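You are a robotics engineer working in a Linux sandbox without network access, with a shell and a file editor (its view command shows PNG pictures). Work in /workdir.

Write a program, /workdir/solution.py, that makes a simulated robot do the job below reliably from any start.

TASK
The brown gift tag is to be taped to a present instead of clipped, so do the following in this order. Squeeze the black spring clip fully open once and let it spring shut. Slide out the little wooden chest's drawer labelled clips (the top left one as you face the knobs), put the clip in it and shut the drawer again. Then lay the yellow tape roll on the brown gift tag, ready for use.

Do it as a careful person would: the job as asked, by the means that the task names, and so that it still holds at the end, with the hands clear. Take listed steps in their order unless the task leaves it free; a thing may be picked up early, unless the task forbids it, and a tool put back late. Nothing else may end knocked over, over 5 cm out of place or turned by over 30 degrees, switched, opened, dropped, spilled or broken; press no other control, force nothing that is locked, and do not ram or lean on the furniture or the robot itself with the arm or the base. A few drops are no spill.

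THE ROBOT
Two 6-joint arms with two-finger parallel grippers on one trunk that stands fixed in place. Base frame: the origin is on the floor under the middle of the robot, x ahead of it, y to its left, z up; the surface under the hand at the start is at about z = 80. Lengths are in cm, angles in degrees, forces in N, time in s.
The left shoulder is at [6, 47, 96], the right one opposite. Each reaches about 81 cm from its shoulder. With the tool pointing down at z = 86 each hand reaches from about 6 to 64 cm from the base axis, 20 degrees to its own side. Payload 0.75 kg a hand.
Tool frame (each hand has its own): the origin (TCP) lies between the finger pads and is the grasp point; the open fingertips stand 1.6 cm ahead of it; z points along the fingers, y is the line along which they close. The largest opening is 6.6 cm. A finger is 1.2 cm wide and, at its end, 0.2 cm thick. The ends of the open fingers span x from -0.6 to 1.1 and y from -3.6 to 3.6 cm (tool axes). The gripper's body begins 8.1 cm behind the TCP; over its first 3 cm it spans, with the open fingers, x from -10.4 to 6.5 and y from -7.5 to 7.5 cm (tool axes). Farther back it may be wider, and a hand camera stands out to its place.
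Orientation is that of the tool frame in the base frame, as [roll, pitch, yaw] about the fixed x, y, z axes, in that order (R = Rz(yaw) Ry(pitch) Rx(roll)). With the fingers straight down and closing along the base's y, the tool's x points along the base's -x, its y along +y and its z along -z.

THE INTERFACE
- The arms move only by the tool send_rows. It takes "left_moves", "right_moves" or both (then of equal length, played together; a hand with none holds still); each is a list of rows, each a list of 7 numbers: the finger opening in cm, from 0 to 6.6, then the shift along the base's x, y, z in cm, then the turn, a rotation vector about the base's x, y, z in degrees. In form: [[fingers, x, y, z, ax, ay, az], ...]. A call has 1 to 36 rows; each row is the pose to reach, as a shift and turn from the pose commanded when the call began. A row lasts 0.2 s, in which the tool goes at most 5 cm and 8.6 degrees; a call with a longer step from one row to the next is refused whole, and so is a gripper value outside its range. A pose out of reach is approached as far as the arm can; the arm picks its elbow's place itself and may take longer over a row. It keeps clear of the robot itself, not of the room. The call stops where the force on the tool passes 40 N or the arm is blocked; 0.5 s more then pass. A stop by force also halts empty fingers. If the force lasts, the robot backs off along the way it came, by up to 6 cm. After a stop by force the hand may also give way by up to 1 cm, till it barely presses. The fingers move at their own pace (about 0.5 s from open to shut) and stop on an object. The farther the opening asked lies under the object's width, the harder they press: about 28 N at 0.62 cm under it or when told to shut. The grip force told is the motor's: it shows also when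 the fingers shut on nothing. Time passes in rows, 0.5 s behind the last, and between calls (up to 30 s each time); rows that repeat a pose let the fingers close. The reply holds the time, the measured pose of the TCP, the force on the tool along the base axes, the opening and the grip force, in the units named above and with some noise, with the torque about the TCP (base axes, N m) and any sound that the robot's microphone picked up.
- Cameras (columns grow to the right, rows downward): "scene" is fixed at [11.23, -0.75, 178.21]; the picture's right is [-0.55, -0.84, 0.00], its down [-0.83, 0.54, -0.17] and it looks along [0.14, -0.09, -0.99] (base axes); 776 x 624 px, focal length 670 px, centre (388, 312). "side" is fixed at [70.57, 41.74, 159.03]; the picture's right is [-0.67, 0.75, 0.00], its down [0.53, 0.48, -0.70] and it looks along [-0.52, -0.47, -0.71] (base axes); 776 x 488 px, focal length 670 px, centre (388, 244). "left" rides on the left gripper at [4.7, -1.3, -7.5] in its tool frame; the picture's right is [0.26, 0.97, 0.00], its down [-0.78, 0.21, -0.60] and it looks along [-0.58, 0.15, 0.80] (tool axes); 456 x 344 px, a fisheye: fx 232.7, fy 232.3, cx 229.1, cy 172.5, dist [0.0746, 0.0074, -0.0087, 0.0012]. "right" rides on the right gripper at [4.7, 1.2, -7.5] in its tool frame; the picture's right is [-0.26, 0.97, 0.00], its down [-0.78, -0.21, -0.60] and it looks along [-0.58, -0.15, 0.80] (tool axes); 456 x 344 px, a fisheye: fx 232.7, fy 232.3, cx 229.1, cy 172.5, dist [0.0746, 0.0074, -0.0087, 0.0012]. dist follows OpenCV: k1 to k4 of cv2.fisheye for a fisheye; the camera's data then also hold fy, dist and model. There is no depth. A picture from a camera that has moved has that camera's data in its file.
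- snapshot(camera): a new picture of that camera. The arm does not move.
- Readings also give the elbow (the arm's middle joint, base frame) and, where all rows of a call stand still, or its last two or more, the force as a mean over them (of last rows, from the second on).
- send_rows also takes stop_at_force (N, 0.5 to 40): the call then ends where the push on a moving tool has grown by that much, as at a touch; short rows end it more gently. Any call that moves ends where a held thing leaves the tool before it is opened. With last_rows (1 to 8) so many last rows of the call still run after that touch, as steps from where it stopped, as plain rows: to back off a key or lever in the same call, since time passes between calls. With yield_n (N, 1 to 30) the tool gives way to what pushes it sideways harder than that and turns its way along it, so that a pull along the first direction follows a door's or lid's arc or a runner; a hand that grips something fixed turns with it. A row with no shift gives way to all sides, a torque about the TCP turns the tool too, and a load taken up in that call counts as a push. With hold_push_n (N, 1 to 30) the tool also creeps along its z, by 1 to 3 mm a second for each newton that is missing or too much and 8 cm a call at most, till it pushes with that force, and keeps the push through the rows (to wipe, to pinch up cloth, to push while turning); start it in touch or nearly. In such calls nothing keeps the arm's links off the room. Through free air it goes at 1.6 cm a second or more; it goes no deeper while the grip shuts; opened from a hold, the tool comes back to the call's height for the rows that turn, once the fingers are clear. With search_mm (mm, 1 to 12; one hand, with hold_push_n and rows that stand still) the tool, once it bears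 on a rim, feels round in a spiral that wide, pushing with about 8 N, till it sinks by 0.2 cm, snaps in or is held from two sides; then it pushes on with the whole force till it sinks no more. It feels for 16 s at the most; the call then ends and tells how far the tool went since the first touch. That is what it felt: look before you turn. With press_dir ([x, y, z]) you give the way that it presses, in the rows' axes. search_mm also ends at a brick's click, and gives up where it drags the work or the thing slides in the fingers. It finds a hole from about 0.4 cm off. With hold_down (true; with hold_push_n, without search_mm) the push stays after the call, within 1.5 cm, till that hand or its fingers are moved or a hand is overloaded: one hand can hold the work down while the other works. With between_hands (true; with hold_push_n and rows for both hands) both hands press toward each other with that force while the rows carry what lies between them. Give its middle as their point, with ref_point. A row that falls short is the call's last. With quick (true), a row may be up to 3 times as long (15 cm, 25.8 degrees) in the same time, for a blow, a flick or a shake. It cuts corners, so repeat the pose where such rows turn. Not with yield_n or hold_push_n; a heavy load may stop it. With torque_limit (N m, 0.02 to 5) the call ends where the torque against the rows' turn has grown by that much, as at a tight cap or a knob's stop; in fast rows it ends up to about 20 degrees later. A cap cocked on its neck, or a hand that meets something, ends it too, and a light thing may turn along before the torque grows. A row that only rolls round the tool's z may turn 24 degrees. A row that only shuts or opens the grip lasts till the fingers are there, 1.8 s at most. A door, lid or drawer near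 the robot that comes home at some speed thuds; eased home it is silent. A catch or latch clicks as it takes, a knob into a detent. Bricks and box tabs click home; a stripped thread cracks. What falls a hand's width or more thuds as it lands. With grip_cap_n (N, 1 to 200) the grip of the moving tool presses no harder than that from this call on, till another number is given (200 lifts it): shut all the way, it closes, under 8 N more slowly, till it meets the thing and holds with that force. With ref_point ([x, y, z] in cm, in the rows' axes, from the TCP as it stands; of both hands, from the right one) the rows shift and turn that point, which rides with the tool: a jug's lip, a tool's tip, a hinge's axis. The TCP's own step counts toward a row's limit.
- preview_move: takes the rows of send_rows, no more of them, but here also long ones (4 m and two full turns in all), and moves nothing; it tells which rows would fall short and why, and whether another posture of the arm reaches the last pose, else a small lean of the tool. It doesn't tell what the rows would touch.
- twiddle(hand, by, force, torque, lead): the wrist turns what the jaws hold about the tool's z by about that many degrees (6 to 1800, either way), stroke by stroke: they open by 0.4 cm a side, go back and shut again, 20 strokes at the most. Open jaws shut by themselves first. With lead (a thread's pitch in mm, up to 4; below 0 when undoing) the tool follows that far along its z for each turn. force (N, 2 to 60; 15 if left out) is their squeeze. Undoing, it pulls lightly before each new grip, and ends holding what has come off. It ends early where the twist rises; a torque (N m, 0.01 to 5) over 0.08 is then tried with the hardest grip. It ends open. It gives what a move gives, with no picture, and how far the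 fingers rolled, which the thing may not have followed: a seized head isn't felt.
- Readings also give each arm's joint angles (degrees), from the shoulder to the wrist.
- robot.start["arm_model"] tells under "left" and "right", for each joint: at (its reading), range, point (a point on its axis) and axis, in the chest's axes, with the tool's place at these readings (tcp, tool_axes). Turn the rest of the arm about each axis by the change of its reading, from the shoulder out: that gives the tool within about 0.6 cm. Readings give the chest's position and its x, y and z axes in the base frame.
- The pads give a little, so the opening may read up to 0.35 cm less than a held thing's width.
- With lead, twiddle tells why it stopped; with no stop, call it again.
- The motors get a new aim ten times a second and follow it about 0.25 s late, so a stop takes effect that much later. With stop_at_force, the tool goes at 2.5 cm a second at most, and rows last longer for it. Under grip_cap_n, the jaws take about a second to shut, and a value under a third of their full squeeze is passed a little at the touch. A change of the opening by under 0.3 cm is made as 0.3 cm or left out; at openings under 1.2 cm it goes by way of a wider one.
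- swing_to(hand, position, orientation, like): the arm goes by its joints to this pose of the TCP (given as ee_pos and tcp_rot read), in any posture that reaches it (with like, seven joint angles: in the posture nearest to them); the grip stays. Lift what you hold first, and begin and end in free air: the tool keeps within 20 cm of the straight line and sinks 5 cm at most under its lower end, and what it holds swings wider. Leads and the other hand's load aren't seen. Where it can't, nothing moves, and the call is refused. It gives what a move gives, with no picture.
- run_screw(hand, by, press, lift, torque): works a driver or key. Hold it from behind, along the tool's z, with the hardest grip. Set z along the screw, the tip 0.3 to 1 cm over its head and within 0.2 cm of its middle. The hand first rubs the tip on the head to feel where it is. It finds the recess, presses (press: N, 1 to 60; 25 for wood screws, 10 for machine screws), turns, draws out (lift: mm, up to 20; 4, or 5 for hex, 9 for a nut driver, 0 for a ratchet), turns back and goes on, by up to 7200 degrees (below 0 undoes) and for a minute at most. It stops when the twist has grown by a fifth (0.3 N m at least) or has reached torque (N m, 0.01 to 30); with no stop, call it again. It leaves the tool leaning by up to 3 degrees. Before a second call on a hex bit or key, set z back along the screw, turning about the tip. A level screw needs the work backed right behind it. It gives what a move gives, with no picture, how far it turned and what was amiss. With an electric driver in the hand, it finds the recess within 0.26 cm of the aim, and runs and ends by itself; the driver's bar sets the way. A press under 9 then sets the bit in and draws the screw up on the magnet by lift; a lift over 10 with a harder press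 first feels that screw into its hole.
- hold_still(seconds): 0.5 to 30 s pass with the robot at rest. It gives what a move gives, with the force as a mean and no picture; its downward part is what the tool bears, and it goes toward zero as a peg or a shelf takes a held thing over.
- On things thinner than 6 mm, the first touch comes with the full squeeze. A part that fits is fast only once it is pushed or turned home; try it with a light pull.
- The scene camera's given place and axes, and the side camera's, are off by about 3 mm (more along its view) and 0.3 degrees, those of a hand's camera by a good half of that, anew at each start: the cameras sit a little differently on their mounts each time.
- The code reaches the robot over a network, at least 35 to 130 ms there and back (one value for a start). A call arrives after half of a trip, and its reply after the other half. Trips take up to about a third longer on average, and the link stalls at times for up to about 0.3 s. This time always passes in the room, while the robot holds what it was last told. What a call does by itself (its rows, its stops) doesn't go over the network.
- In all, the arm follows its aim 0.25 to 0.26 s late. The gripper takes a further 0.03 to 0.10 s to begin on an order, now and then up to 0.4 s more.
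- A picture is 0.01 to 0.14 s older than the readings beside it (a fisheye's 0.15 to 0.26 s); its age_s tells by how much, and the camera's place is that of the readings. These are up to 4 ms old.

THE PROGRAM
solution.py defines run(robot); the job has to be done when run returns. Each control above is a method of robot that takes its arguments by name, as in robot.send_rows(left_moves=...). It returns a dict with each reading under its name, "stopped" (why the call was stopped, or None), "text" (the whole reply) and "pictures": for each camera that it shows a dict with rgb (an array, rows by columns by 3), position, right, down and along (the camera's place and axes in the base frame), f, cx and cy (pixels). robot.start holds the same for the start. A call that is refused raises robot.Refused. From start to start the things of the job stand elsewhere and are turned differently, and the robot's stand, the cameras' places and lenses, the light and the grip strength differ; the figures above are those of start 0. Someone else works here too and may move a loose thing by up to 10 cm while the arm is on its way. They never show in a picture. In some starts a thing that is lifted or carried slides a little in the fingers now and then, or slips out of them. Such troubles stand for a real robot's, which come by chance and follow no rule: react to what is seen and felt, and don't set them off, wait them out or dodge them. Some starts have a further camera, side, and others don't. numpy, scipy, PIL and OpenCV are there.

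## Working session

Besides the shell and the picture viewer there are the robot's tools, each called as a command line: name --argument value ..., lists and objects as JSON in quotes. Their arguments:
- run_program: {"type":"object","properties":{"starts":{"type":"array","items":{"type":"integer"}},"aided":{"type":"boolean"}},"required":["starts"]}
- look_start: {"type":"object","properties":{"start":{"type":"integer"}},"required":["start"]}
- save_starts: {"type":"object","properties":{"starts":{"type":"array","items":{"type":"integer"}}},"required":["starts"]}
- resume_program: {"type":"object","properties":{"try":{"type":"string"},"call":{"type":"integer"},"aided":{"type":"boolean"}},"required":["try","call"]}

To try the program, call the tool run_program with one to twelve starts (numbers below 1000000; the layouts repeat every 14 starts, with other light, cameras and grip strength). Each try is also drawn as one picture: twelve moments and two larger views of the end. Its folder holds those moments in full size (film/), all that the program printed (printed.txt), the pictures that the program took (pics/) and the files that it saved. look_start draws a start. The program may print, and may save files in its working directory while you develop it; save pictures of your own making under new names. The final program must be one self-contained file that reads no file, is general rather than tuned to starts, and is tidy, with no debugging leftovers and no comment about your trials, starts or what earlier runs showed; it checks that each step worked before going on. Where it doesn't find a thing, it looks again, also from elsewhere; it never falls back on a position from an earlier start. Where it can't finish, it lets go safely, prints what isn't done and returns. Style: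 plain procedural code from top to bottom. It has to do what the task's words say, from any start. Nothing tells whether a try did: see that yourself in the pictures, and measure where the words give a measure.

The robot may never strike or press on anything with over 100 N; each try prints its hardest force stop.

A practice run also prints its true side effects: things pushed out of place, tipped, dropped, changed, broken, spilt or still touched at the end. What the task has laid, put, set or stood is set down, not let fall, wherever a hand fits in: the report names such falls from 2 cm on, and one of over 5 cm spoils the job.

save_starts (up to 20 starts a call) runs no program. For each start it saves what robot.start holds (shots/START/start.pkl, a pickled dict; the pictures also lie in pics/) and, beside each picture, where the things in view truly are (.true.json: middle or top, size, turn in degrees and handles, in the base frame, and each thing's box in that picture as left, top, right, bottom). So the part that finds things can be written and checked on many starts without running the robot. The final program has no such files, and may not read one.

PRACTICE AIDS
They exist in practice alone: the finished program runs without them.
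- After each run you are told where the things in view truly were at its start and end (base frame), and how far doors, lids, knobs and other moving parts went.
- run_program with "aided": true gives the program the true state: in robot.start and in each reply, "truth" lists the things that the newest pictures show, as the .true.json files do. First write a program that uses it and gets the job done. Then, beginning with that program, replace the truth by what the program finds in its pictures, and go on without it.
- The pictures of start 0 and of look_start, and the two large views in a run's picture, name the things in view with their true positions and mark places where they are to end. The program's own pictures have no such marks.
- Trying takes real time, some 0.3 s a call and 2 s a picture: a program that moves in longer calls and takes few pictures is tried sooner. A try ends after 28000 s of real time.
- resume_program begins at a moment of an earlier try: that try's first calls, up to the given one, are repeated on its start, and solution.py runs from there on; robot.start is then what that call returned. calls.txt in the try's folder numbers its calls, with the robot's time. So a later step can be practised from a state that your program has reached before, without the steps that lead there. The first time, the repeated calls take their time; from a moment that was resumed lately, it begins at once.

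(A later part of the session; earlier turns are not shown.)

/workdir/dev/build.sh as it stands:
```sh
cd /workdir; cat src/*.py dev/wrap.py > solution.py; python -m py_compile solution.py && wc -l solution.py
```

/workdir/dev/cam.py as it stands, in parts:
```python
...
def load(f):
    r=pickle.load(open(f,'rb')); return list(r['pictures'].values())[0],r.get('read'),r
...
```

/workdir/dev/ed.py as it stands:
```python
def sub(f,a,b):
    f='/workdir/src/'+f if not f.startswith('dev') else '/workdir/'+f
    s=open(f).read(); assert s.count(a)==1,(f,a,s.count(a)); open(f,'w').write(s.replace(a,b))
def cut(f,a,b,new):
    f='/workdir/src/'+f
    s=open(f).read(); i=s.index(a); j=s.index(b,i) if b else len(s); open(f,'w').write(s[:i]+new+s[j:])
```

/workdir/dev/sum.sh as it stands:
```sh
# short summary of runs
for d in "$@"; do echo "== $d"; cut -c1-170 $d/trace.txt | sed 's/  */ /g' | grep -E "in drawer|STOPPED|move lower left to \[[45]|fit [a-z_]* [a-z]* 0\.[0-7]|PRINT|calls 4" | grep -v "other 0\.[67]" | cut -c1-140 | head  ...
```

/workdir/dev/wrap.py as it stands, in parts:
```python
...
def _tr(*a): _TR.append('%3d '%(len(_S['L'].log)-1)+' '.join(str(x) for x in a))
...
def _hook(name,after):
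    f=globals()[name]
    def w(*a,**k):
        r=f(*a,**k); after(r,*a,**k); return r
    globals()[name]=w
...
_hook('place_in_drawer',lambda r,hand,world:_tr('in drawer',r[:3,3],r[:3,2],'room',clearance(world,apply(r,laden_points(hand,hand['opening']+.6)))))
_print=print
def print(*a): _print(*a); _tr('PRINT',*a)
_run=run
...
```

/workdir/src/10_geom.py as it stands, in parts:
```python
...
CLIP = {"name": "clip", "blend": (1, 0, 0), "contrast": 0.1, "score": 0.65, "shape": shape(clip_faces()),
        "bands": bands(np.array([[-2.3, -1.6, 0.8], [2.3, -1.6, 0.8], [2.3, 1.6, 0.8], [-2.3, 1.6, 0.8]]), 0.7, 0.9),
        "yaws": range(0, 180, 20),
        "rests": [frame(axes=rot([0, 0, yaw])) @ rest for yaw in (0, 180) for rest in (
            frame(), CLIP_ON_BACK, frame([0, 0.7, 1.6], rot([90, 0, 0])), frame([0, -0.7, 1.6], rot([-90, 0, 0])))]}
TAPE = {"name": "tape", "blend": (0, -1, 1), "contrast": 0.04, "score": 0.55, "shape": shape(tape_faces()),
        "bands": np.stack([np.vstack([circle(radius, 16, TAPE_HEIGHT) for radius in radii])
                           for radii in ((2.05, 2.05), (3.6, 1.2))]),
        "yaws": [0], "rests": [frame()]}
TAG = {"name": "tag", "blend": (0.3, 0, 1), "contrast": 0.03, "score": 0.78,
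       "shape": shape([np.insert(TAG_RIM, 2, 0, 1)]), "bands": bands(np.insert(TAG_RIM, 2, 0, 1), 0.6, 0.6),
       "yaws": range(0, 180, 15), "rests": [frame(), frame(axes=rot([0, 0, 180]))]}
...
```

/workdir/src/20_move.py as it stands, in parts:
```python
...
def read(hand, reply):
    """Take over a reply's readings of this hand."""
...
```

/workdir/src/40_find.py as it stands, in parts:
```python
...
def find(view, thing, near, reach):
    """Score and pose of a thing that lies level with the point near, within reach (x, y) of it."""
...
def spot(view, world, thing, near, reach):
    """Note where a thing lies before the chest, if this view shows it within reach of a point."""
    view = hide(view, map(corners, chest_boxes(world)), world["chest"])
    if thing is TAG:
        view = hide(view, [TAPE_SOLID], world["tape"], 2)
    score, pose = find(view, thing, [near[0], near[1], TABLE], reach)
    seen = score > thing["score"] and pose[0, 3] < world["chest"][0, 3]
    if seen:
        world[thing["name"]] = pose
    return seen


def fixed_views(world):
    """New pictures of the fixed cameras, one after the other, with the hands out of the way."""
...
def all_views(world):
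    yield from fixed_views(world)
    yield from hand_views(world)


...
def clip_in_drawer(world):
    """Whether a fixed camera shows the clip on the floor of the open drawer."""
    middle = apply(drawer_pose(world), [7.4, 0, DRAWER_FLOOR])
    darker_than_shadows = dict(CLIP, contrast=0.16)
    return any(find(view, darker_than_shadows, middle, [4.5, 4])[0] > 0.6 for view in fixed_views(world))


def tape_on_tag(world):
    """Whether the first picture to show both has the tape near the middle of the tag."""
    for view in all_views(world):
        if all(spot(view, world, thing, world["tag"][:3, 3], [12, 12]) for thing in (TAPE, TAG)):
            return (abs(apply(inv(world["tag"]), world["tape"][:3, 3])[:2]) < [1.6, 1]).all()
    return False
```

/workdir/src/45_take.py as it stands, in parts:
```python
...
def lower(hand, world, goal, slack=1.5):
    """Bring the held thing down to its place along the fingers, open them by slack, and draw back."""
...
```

View /workdir/dev/v.png

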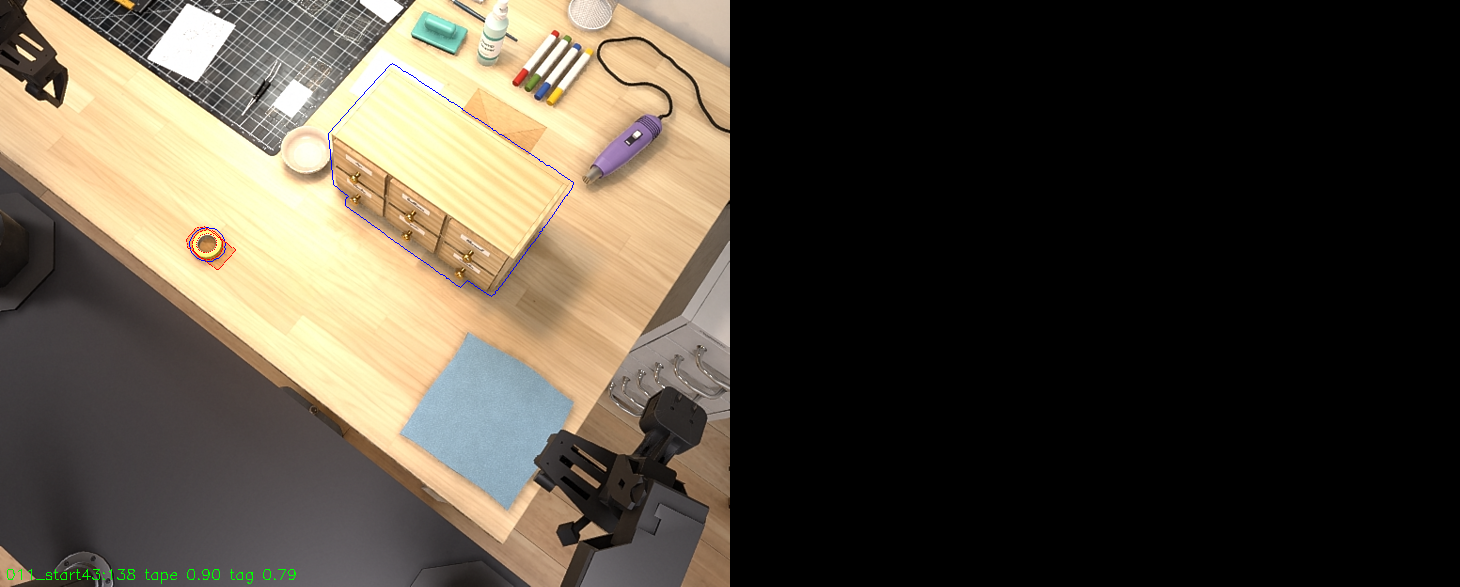

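```bash
cd /workdir; python - <<'E'
exec(open('dev/ed.py').read())
sub('40_find.py','''    if thing is TAG:
        view = hide''','''    if thing["name"] == "tag":
        view = hide''')
sub('40_find.py','''    for view in all_views(world):
        if all(spot(view, world, thing, world["tag"][:3, 3], [12, 12]) for thing in (TAPE, TAG)):''','''    covered_tag = dict(TAG, score=0.6)
    for view in all_views(world):
        if all(spot(view, world, thing, world["tag"][:3, 3], [12, 12]) for thing in (TAPE, covered_tag)):''')
sub('40_find.py','''    darker_than_shadows = dict(CLIP, contrast=0.16)
    return any(find(view, darker_than_shadows, middle, [4.5, 4])[0] > 0.6 for view in fixed_views(world))''','''    return any(find(view, CLIP, middle, [4.5, 4])[0] > 0.7 for view in fixed_views(world))''')
sub('dev/wrap.py','''_print=print
''','''_hook('open_drawer',lambda r,world:_tr('EMPTY drawer says',clip_in_drawer(world)))
_print=print
''')
E
sh dev/build.sh
```

```text
1121 solution.py
```

run_program --starts '[40,39,34,44,45,46]' --aided true

```text
start 40: the program ran to its end; ended at 274 s after 155 calls; force stops 0; side effects: none; picture: runs/012_start40/film.png
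truly, at the start (base frame, cm): spring clip jaw middle [34.1, 21.0, 81.2], turned to -0.0 degrees (shut 0.0, open 28.0); clips drawer middle [61.6, 5.8, 90.9], slid to 0.0 (shut 0.0, open 10.5); spring clip middle [34.1, 21.0, 80.6], turned -90.0 degrees; yellow paper tape roll middle [38.9, -12.7, 80.7], turned 113.0 degrees; kraft gift tag middle [34.0, 21.0, 80.0], turned -90.0 degrees; buttons drawer middle [61.6, -5.0, 90.9], slid to 0.0 (shut 0.0, open 10.5); thread drawer middle [61.6, -15.8, 90.9], slid to 0.0 (shut 0.0, open 10.5); wiping cloth middle [39.3, -32.7, 80.3], its own corners [[28.6, -23.0, 80.4], [29.4, -42.8, 80.3], [49.3, -42.0, 80.3], [48.5, -22.3, 80.4]], 100% lying open; scrap dish middle [57.5, 18.5, 81.5], turned -90.0 degrees
truly, at the end (base frame, cm): spring clip jaw middle [62.3, 4.5, 90.2], turned to -0.0 degrees (shut 0.0, open 28.0); clips drawer middle [61.6, 5.8, 90.9], slid to -0.0 (shut 0.0, open 10.5); spring clip middle [62.3, 4.5, 89.6], turned -101.0 degrees; yellow paper tape roll middle [34.0, 20.9, 80.8], turned 133.0 degrees; kraft gift tag middle [34.0, 21.0, 80.0], turned -90.0 degrees; wiping cloth middle [39.3, -32.7, 80.3], its own corners [[28.6, -23.0, 80.4], [29.4, -42.8, 80.3], [49.3, -42.0, 80.3], [48.5, -22.3, 80.4]], 100% lying open; bent tweezers middle [62.7, 33.3, 81.0], turned 7.0 degrees; tweezers leg middle [62.3, 33.9, 80.7], turned to -0.0 degrees (shut 0.0, open 4.0)
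truly, parts that move: spring clip jaw turns from 0 (shut) to 28 (open) degrees: -0 at the start, -0 to 28 on the way, -0 at the end; clips drawer slides from 0 (shut) to 105 (open) mm: 0 at the start, 0 to 102.6 on the way, -0 at the end; buttons drawer slides from 0 (shut) to 105 (open) mm: 0 at the start, 0 to 0 on the way, 0 at the end; thread drawer slides from 0 (shut) to 105 (open) mm: 0 at the start, 0 to 0 on the way, 0 at the end; tweezers leg turns from 0 (shut) to 4 (open) degrees: -0 at the start, -0 to -0 on the way, -0 at the end; magnets drawer slides from 0 (shut) to 105 (open) mm: 0 at the start, 0 to 0 on the way, 0 at the end; blocks drawer slides from 0 (shut) to 105 (open) mm: 0 at the start, 0 to 0 on the way, 0 at the end; masks drawer slides from 0 (shut) to 105 (open) mm: 0 at the start, 0 to 0 on the way, 0 at the end
The job is done.
cpu 19 s, 156 calls

start 39: the program ran to its end; ended at 294 s after 169 calls; force stops 0; side effects: none; picture: runs/012_start39/film.png
truly, at the start (base frame, cm): spring clip jaw middle [29.1, 16.0, 81.2], turned to -0.0 degrees (shut 0.0, open 28.0); clips drawer middle [56.6, 0.8, 90.9], slid to 0.0 (shut 0.0, open 10.5); spring clip middle [29.1, 16.0, 80.6], turned -90.0 degrees; inside of the clips drawer top [58.6, 0.8, 89.1], turned -90.0 degrees; yellow paper tape roll middle [23.8, -6.9, 80.7], turned 12.0 degrees; kraft gift tag middle [29.0, 16.0, 80.0], turned -90.0 degrees; wiping cloth middle [34.3, -37.7, 80.3], its own corners [[23.6, -28.0, 80.4], [24.4, -47.7, 80.3], [44.3, -47.0, 80.3], [43.5, -27.3, 80.4]], 100% lying open; scrap dish middle [52.5, 13.5, 81.5], turned -90.0 degrees; thread drawer middle [56.6, -20.8, 90.9], slid to 0.0 (shut 0.0, open 10.5)
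truly, at the end (base frame, cm): clips drawer middle [56.5, 0.7, 90.9], slid to -0.0 (shut 0.0, open 10.5); yellow paper tape roll middle [28.9, 16.0, 80.8], turned 34.0 degrees; kraft gift tag middle [29.0, 16.0, 80.0], turned -90.0 degrees; wiping cloth middle [34.3, -37.7, 80.3], its own corners [[23.6, -28.0, 80.4], [24.4, -47.7, 80.3], [44.3, -47.0, 80.3], [43.5, -27.3, 80.4]], 100% lying open; big acorn mask middle [52.2, 47.5, 80.2], turned -80.0 degrees; thread drawer middle [56.6, -20.8, 90.9], slid to 0.0 (shut 0.0, open 10.5); leaf card middle [58.0, 46.1, 80.2], turned -80.0 degrees; beech leaf mask middle [58.4, 43.2, 80.2], turned -80.0 degrees; birch leaf mask middle [59.0, 47.2, 80.2], turned -80.0 degrees; bent tweezers middle [57.7, 28.3, 81.0], turned 7.0 degrees; tweezers leg middle [57.3, 28.9, 80.7], turned to -0.0 degrees (shut 0.0, open 4.0); masks drawer middle [56.6, -20.8, 83.0], slid to 0.0 (shut 0.0, open 10.5); maple leaf mask middle [62.6, 44.8, 80.2], turned -80.0 degrees
truly, parts that move: spring clip jaw turns from 0 (shut) to 28 (open) degrees: -0 at the start, -0 to 28 on the way, -0 at the end; clips drawer slides from 0 (shut) to 105 (open) mm: 0 at the start, 0 to 102 on the way, -0 at the end; thread drawer slides from 0 (shut) to 105 (open) mm: 0 at the start, 0 to 0 on the way, 0 at the end; tweezers leg turns from 0 (shut) to 4 (open) degrees: -0 at the start, -0 to -0 on the way, -0 at the end; buttons drawer slides from 0 (shut) to 105 (open) mm: 0 at the start, 0 to 0 on the way, 0 at the end; blocks drawer slides from 0 (shut) to 105 (open) mm: 0 at the start, 0 to 0 on the way, 0 at the end; magnets drawer slides from 0 (shut) to 105 (open) mm: 0 at the start, 0 to 0 on the way, 0 at the end; masks drawer slides from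 0 (shut) to 105 (open) mm: 0 at the start, 0 to 0 on the way, 0 at the end
While laying the tape on the tag: the tape does not lie on the tag.
The job is done.
cpu 25 s, 170 calls

start 34: the program ran to its end; ended at 270 s after 153 calls; force stops 1, the hardest at 40 N; side effects: none; picture: runs/012_start34/film.png
truly, at the start (base frame, cm): spring clip jaw middle [34.1, 16.0, 81.2], turned to -0.0 degrees (shut 0.0, open 28.0); clips drawer middle [61.6, 0.8, 90.9], slid to 0.0 (shut 0.0, open 10.5); spring clip middle [34.1, 16.0, 80.6], turned -90.0 degrees; yellow paper tape roll middle [29.1, -11.6, 80.7], turned -164.0 degrees; kraft gift tag middle [34.0, 16.0, 80.0], turned -90.0 degrees; buttons drawer middle [61.6, -10.0, 90.9], slid to 0.0 (shut 0.0, open 10.5); thread drawer middle [61.6, -20.8, 90.9], slid to 0.0 (shut 0.0, open 10.5)
truly, at the end (base frame, cm): spring clip jaw middle [62.6, -0.8, 90.2], turned to -0.0 degrees (shut 0.0, open 28.0); clips drawer middle [61.6, 0.7, 90.9], slid to -0.0 (shut 0.0, open 10.5); spring clip middle [62.6, -0.8, 89.6], turned -86.0 degrees; yellow paper tape roll middle [33.7, 16.1, 80.8], turned -144.0 degrees; kraft gift tag middle [34.0, 16.0, 80.0], turned -90.0 degrees; wiping cloth middle [39.3, -37.7, 80.3], its own corners [[28.6, -28.0, 80.4], [29.4, -47.8, 80.3], [49.3, -47.0, 80.3], [48.5, -27.3, 80.4]], 100% lying open; big acorn mask middle [57.2, 47.5, 80.2], turned -80.0 degrees; leaf card middle [63.0, 46.1, 80.2], turned -80.0 degrees; thread drawer middle [61.6, -20.8, 90.9], slid to 0.01 (shut 0.0, open 10.5); beech leaf mask middle [63.4, 43.2, 80.2], turned -80.0 degrees
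truly, parts that move: spring clip jaw turns from 0 (shut) to 28 (open) degrees: -0 at the start, -0 to 28 on the way, -0 at the end; clips drawer slides from 0 (shut) to 105 (open) mm: 0 at the start, 0 to 103.3 on the way, -0 at the end; buttons drawer slides from 0 (shut) to 105 (open) mm: 0 at the start, 0 to 0.1 on the way, 0.1 at the end; thread drawer slides from 0 (shut) to 105 (open) mm: 0 at the start, 0 to 0.1 on the way, 0.1 at the end; blocks drawer slides from 0 (shut) to 105 (open) mm: 0 at the start, 0 to 0.1 on the way, 0.1 at the end; magnets drawer slides from 0 (shut) to 105 (open) mm: 0 at the start, 0 to 0.1 on the way, 0.1 at the end; masks drawer slides from 0 (shut) to 105 (open) mm: 0 at the start, 0 to 0.1 on the way, 0.1 at the end; tweezers leg turns from 0 (shut) to 4 (open) degrees: -0 at the start, -0 to -0 on the way, -0 at the end
While squeezing the clip: the clip slipped out of the left hand.
The job is done.
cpu 19 s, 154 calls

start 44: the program ran to its end; ended at 274 s after 156 calls; force stops 0; side effects: none; picture: runs/012_start44/film.png
truly, at the start (base frame, cm): spring clip jaw middle [34.1, 21.0, 81.2], turned to -0.0 degrees (shut 0.0, open 28.0); clips drawer middle [61.6, 5.8, 90.9], slid to 0.0 (shut 0.0, open 10.5); spring clip middle [34.1, 21.0, 80.6], turned -90.0 degrees; yellow paper tape roll middle [30.8, -15.2, 80.7], turned 39.0 degrees; kraft gift tag middle [34.0, 21.0, 80.0], turned -90.0 degrees; buttons drawer middle [61.6, -5.0, 90.9], slid to 0.0 (shut 0.0, open 10.5); thread drawer middle [61.6, -15.8, 90.9], slid to 0.0 (shut 0.0, open 10.5); scrap dish middle [57.5, 18.5, 81.5], turned -90.0 degrees; wiping cloth middle [39.3, -32.7, 80.3], its own corners [[28.6, -23.0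, 80.4], [29.4, -42.7, 80.3], [49.3, -42.0, 80.3], [48.5, -22.3, 80.4]], 100% lying open
truly, at the end (base frame, cm): spring clip jaw middle [62.5, 5.2, 90.2], turned to -0.0 degrees (shut 0.0, open 28.0); clips drawer middle [61.6, 5.7, 90.9], slid to -0.0 (shut 0.0, open 10.5); spring clip middle [62.5, 5.2, 89.6], turned -94.0 degrees; yellow paper tape roll middle [33.7, 21.1, 80.8], turned 58.0 degrees; kraft gift tag middle [34.0, 21.0, 80.0], turned -90.0 degrees; wiping cloth middle [39.3, -32.7, 80.3], its own corners [[28.6, -23.0, 80.4], [29.4, -42.7, 80.3], [49.3, -42.0, 80.3], [48.5, -22.3, 80.4]], 100% lying open; big acorn mask middle [57.2, 52.5, 80.2], turned -80.0 degrees; round acorn mask middle [60.9, 50.1, 80.2], turned -80.0 degrees; bent tweezers middle [62.7, 33.3, 81.0], turned 7.0 degrees
truly, parts that move: spring clip jaw turns from 0 (shut) to 28 (open) degrees: -0 at the start, -0 to 28 on the way, -0 at the end; clips drawer slides from 0 (shut) to 105 (open) mm: 0 at the start, 0 to 103.1 on the way, -0 at the end; buttons drawer slides from 0 (shut) to 105 (open) mm: 0 at the start, 0 to 0 on the way, 0 at the end; thread drawer slides from 0 (shut) to 105 (open) mm: 0 at the start, 0 to 0.1 on the way, 0.1 at the end; tweezers leg turns from 0 (shut) to 4 (open) degrees: -0 at the start, -0 to -0 on the way, -0 at the end; magnets drawer slides from 0 (shut) to 105 (open) mm: 0 at the start, 0 to 0 on the way, 0 at the end; blocks drawer slides from 0 (shut) to 105 (open) mm: 0 at the start, 0 to 0 on the way, 0 at the end; masks drawer slides from 0 (shut) to 105 (open) mm: 0 at the start, 0 to 0 on the way, 0 at the end
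The job is done.
cpu 19 s, 157 calls

start 45: the program ran to its end; ended at 267 s after 152 calls; force stops 0; side effects: none; picture: runs/012_start45/film.png
truly, at the start (base frame, cm): spring clip jaw middle [29.1, 21.0, 81.2], turned to -0.0 degrees (shut 0.0, open 28.0); clips drawer middle [56.6, 5.8, 90.9], slid to 0.0 (shut 0.0, open 10.5); spring clip middle [29.1, 21.0, 80.6], turned -90.0 degrees; inside of the clips drawer top [58.6, 5.8, 89.1], turned -90.0 degrees; yellow paper tape roll middle [43.8, -16.1, 80.7], turned 48.0 degrees; kraft gift tag middle [29.0, 21.0, 80.0], turned -90.0 degrees; wiping cloth middle [34.3, -32.7, 80.3], its own corners [[23.6, -23.0, 80.4], [24.4, -42.7, 80.3], [44.3, -42.0, 80.3], [43.5, -22.3, 80.4]], 100% lying open; scrap dish middle [52.5, 18.5, 81.5], turned -90.0 degrees; buttons drawer middle [56.6, -5.0, 90.9], slid to 0.0 (shut 0.0, open 10.5); blocks drawer middle [56.6, 5.8, 83.0], slid to 0.0 (shut 0.0, open 10.5)
truly, at the end (base frame, cm): spring clip jaw middle [57.2, 4.9, 90.2], turned to -0.0 degrees (shut 0.0, open 28.0); clips drawer middle [56.6, 5.7, 90.9], slid to -0.0 (shut 0.0, open 10.5); spring clip middle [57.2, 4.9, 89.6], turned -105.0 degrees; yellow paper tape roll middle [29.1, 21.3, 80.8], turned 46.0 degrees; kraft gift tag middle [29.3, 21.1, 80.0], turned -90.0 degrees; wiping cloth middle [34.3, -32.7, 80.3], its own corners [[23.6, -23.0, 80.4], [24.4, -42.7, 80.3], [44.3, -42.0, 80.3], [43.5, -22.3, 80.4]], 100% lying open; bent tweezers middle [57.7, 33.3, 81.0], turned 7.0 degrees; tweezers leg middle [57.3, 33.9, 80.7], turned to -0.0 degrees (shut 0.0, open 4.0); beech leaf mask middle [58.4, 48.2, 80.2], turned -80.0 degrees; leaf card middle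 [58.0, 51.1, 80.2], turned -80.0 degrees; thread drawer middle [56.6, -15.8, 90.9], slid to 0.01 (shut 0.0, open 10.5); birch leaf mask middle [59.0, 52.2, 80.2], turned -80.0 degrees; scrap dish middle [52.5, 18.5, 81.5], turned -90.0 degrees
truly, parts that move: spring clip jaw turns from 0 (shut) to 28 (open) degrees: -0 at the start, -0 to 28 on the way, -0 at the end; clips drawer slides from 0 (shut) to 105 (open) mm: 0 at the start, 0 to 99 on the way, -0 at the end; buttons drawer slides from 0 (shut) to 105 (open) mm: 0 at the start, 0 to 0 on the way, 0 at the end; blocks drawer slides from 0 (shut) to 105 (open) mm: 0 at the start, 0 to 0 on the way, 0 at the end; tweezers leg turns from 0 (shut) to 4 (open) degrees: -0 at the start, -0 to -0 on the way, -0 at the end; thread drawer slides from 0 (shut) to 105 (open) mm: 0 at the start, 0 to 0.1 on the way, 0.1 at the end; magnets drawer slides from 0 (shut) to 105 (open) mm: 0 at the start, 0 to 0 on the way, 0 at the end; masks drawer slides from 0 (shut) to 105 (open) mm: 0 at the start, 0 to 0 on the way, 0 at the end
The job is done.
cpu 20 s, 153 calls

start 46: the program ran to its end; ended at 241 s after 138 calls; force stops 0; side effects: none; picture: runs/012_start46/film.png
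truly, at the start (base frame, cm): spring clip jaw middle [29.1, 21.0, 81.2], turned to -0.0 degrees (shut 0.0, open 28.0); clips drawer middle [56.6, 5.8, 90.9], slid to 0.0 (shut 0.0, open 10.5); spring clip middle [29.1, 21.0, 80.6], turned -90.0 degrees; yellow paper tape roll middle [35.0, -2.4, 80.7], turned 61.0 degrees; kraft gift tag middle [29.0, 21.0, 80.0], turned -90.0 degrees; wiping cloth middle [34.3, -32.7, 80.3], its own corners [[23.6, -23.0, 80.4], [24.4, -42.7, 80.3], [44.3, -42.0, 80.3], [43.5, -22.3, 80.4]], 100% lying open; scrap dish middle [52.5, 18.5, 81.5], turned -90.0 degrees; blocks drawer middle [56.6, 5.8, 83.0], slid to 0.0 (shut 0.0, open 10.5); buttons drawer middle [56.6, -5.0, 90.9], slid to 0.0 (shut 0.0, open 10.5)
truly, at the end (base frame, cm): spring clip jaw middle [57.3, 5.9, 90.2], turned to -0.0 degrees (shut 0.0, open 28.0); clips drawer middle [56.6, 5.7, 90.9], slid to -0.0 (shut 0.0, open 10.5); yellow paper tape roll middle [28.8, 21.6, 80.8], turned 71.0 degrees; kraft gift tag middle [28.9, 21.6, 80.0], turned -90.0 degrees; wiping cloth middle [34.3, -32.7, 80.3], its own corners [[23.6, -23.0, 80.4], [24.4, -42.7, 80.3], [44.3, -42.0, 80.3], [43.5, -22.3, 80.4]], 100% lying open; big acorn mask middle [52.2, 52.5, 80.2], turned -80.0 degrees; round acorn mask middle [55.9, 50.1, 80.2], turned -80.0 degrees; bent tweezers middle [57.7, 33.3, 81.0], turned 7.0 degrees; tweezers leg middle [57.3, 33.9, 80.7], turned to -0.0 degrees (shut 0.0, open 4.0); beech leaf mask middle [58.4, 48.2, 80.2], turned -80.0 degrees; leaf card middle [58.0, 51.1, 80.2], turned -80.0 degrees; birch leaf mask middle [59.0, 52.2, 80.2], turned -80.0 degrees; scrap dish middle [52.5, 18.5, 81.5], turned -90.0 degrees; thread drawer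 middle [56.6, -15.8, 90.9], slid to 0.01 (shut 0.0, open 10.5); maple leaf mask middle [62.6, 49.8, 80.2], turned -80.0 degrees
truly, parts that move: spring clip jaw turns from 0 (shut) to 28 (open) degrees: -0 at the start, -0 to 28 on the way, -0 at the end; clips drawer slides from 0 (shut) to 105 (open) mm: 0 at the start, 0 to 105 on the way, -0 at the end; blocks drawer slides from 0 (shut) to 105 (open) mm: 0 at the start, 0 to 0.1 on the way, 0.1 at the end; buttons drawer slides from 0 (shut) to 105 (open) mm: 0 at the start, 0 to 0.1 on the way, 0.1 at the end; tweezers leg turns from 0 (shut) to 4 (open) degrees: -0 at the start, -0 to -0 on the way, -0 at the end; thread drawer slides from 0 (shut) to 105 (open) mm: 0 at the start, 0 to 0.1 on the way, 0.1 at the end; magnets drawer slides from 0 (shut) to 105 (open) mm: 0 at the start, 0 to 0 on the way, 0 at the end; masks drawer slides from 0 (shut) to 105 (open) mm: 0 at the start, 0 to 0 on the way, 0 at the end
The job is done.
cpu 17 s, 139 calls
```

```bash
cd /workdir; N=20 sh dev/sum.sh runs/012_*; grep -h -B3 EMPTY runs/012_*/trace.txt | cut -c1-120; python - <<'E'
import pickle,glob
for d in sorted(glob.glob('runs/012_*')):
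    L=pickle.load(open(d+'/log.pkl','rb'))
    for i,(n,k,q) in enumerate(L):
        if q.get('text'):
            t=q['text']; 
            print(d,i,q.get('where'),[l for l in t.split('\n') if 'heard' in l or 'stop' in l.lower()])
E
```

```text
== runs/012_start34
 33 STOPPED ['squeeze_clip', 'pinch_held_clip', 'travel', 'go', 'move', 'send'] stopped in row 6 (left hand): the held thing left the tool; 
 33 PRINT While squeezing the clip: the clip slipped out of the left hand.
 58 fit squeeze_clip clip 0.79 [ 35.71 6.19 85.93 -46.7 -2.31 -1.28]
 90 fit clip_in_drawer clip 0.51 [ 55.9 4.71 90.33 -45.1 -160.18 -5.99]
 91 fit clip_in_drawer clip 0.59 [ 50.49 6.02 90.55 -1.13 -165.7 -0.94]
102 in drawer [51.77 0.09 91.78] [ 0.34 -0.24 -0.91] room 0.10019695841894549
108 move lower left to [51.77 0.09 91.78] miss [ 0.08 0.05 0.02 -0.21 0.02 0.26] F [-22.3, 23.8, -3.3]
110 move lower left to [49.45 1.82 97.97] miss [ 0.3 0.02 -0.14 0.31 -0.16 -0.28] F [22.8, -24.5, 2.8]
126 STOPPED ['shut_drawer', 'slide_drawer', 'move', 'send'] stopped in row 18 (left hand): the force on the tool passed its limit at 40 N (t
153 PRINT The job is done.
== runs/012_start39
 72 fit clip_in_drawer clip 0.50 [ 44.76 5.69 90.44 121.13 -118.42 15.29]
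 73 fit clip_in_drawer clip 0.48 [51.44 -1.43 89.02 -0.51 -0.52 0.13]
 82 in drawer [47.1 0.37 91.57] [ 0.15 -0.23 -0.96] room 0.4864057468850167
 92 move lower left to [47.1 0.37 91.57] miss [ 0.03 0.01 0.17 0.17 -0.21 0.09] F [-14.5, 18.6, -1.5]
 94 move lower left to [46.08 1.82 98.47] miss [-0.16 -0.14 -0.33 0.24 0.26 -0.29] F [-4.3, 3.1, -8.9]
138 fit lay_tape tag 0.77 [ 29.33 15.47 80.06 1.02 1.31 -179.79]
138 PRINT While laying the tape on the tag: the tape does not lie on the tag.
139 fit lay_tape tag 0.78 [50. 24.06 80.35 -2.65 -2.28 90.18]
140 fit lay_tape tag 0.62 [37.96 11.41 80.03 -0.41 -1.46 -2.8 ]
143 fit lay_tape tag 0.77 [ 29.29 15.8 80.43 0.62 -0.83 -99.37]
146 fit lay_tape tag 0.68 [48.83 -1.76 79.77 -1.4 0.89 88.16]
169 PRINT The job is done.
== runs/012_start40
 74 fit clip_in_drawer clip 0.55 [49.45 8.19 89.04 0.26 -0.04 0.56]
 75 fit clip_in_drawer clip 0.49 [ 56.01 3.99 90.51 -0.42 126. -126.54]
 84 in drawer [52. 5.05 91.53] [ 0.23 -0.15 -0.96] room 0.4627611091802608
 90 move lower left to [52. 5.05 91.53] miss [-0.03 0.04 0.11 -0.3 0.08 -0.03] F [-8.5, 7.4, 1.8]
 92 move lower left to [50.41 6.14 98.65] miss [ 0.08 0.05 -0.85 0.68 0.47 0.19] F [3.3, -1.8, -6.4]
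155 PRINT The job is done.
== runs/012_start44
 77 fit clip_in_drawer clip 0.57 [ 57.98 1.57 89.19 0.45 -0.28 -179.8 ]
 78 fit clip_in_drawer clip 0.40 [ 53.62 1.39 90.65 -89.99 1.25 1.26]
 87 in drawer [52.55 5.29 91.69] [ 0.34 -0.08 -0.94] room 0.3887803818318713
 94 move lower left to [52.55 5.29 91.69] miss [-0.13 0.1 -0.03 0.31 0.33 0.08] F [-19.7, 18.7, -1.1]
 96 move lower left to [50.02 5.9 98.22] miss [ 0.29 -0.08 0.09 0.05 -0.59 0.16] F [20.1, -21.0, 5.0]
156 PRINT The job is done.
== runs/012_start45
 72 fit clip_in_drawer clip 0.52 [ 46.13 9.3 90.35 178.41 -2.72 21.7 ]
 73 fit clip_in_drawer clip 0.51 [48.18 11.36 90.87 89.76 0.47 -2. ]
 82 in drawer [47.28 4.95 91.27] [ 0.17 -0.04 -0.98] room 0.5576986881377355
 88 move lower left to [47.28 4.95 91.27] miss [ 0. -0.04 0.02 -0.08 -0.1 -0.09] F [4.8, -4.8, 6.1]
 90 move lower left to [46.28 5.43 97.83] miss [-0.19 -0.24 0.1 0.01 -0.09 0.1 ] F [-3.5, 5.6, -9.6]
152 PRINT The job is done.
== runs/012_start46
 42 go travel right to [32.98 9.95 86.89] calls 4 miss [-0.1 0.06 0.18 0.06 0.13 0.03]
 75 fit clip_in_drawer clip 0.55 [ 44.2 11.01 90.34 178.42 1.96 22.07]
 76 fit clip_in_drawer clip 0.64 [ 42.53 8.14 89.16 0.04 -0.43 -102.43]
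 85 in drawer [46.64 6.22 91.46] [ 0.11 -0.06 -0.99] room 0.7202111947465722
 93 move lower left to [46.64 6.22 91.46] miss [-0.01 0.01 -0.16 -0.12 -0.19 0.15] F [-0.5, 0.6, 1.9]
 95 move lower left to [45.75 6.59 98.29] miss [ 0.12 0.26 -0.08 0.18 0.04 0.58] F [-2.2, 2.7, -9.1]
138 PRINT The job is done.
 89 go travel right to [ 28. -42. 108.] calls 0 miss [ 0.17 -0.33  1.21  0.07 -1.36 -0.3 ]
 90 fit clip_in_drawer clip 0.51 [  55.9     4.71   90.33  -45.1  -160.18   -5.99]
 91 fit clip_in_drawer clip 0.59 [  50.49    6.02   90.55   -1.13 -165.7    -0.94]
 91 EMPTY drawer says False
--
 71 go travel right to [ 28. -42. 108.] calls 0 miss [-0.13  0.26  0.44  1.27 -0.84  0.83]
 72 fit clip_in_drawer clip 0.50 [  44.76    5.69   90.44  121.13 -118.42   15.29]
 73 fit clip_in_drawer clip 0.48 [51.44 -1.43 89.02 -0.51 -0.52  0.13]
 73 EMPTY drawer says False
--
 73 go travel right to [ 28. -42. 108.] calls 0 miss [ 0.46 -0.32  1.44  0.67 -1.65 -0.72]
 74 fit clip_in_drawer clip 0.55 [49.45  8.19 89.04  0.26 -0.04  0.56]
 75 fit clip_in_drawer clip 0.49 [  56.01    3.99   90.51   -0.42  126.   -126.54]
 75 EMPTY drawer says False
--
 76 go travel right to [ 28. -42. 108.] calls 0 miss [ 0.49 -0.32  1.84  0.51 -1.65 -0.46]
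 77 fit clip_in_drawer clip 0.57 [  57.98    1.57   89.19    0.45   -0.28 -179.8 ]
 78 fit clip_in_drawer clip 0.40 [ 53.62   1.39  90.65 -89.99   1.25   1.26]
 78 EMPTY drawer says False
--
 71 go travel right to [ 28. -42. 108.] calls 0 miss [-0.22  0.16  0.72  0.78 -0.59  0.34]
 72 fit clip_in_drawer clip 0.52 [ 46.13   9.3   90.35 178.41  -2.72  21.7 ]
 73 fit clip_in_drawer clip 0.51 [48.18 11.36 90.87 89.76  0.47 -2.  ]
 73 EMPTY drawer says False
--
 74 go travel right to [ 28. -42. 108.] calls 0 miss [-0.32  0.07  0.6   0.38 -0.78  0.03]
 75 fit clip_in_drawer clip 0.55 [ 44.2   11.01  90.34 178.42   1.96  22.07]
 76 fit clip_in_drawer clip 0.64 [  42.53    8.14   89.16    0.04   -0.43 -102.43]
 76 EMPTY drawer says False
runs/012_start34 33 ['squeeze_clip', 'pinch_held_clip', 'travel', 'go', 'move', 'send'] ['stopped in row 6 (left hand): the held thing left the tool; the commanded pose is now the measured one']
runs/012_start34 126 ['shut_drawer', 'slide_drawer', 'move', 'send'] ['stops so far: 1, the hardest at 40 N', 'stopped in row 18 (left hand): the force on the tool passed its limit at 40 N (the readings are from after the stop); the commanded pose is now the measured one']
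runs/012_start39 110 ['shut_drawer', 'slide_drawer', 'move', 'send'] ['heard: thud']
runs/012_start45 107 ['shut_drawer', 'slide_drawer', 'move', 'send'] ['heard: thud']
```

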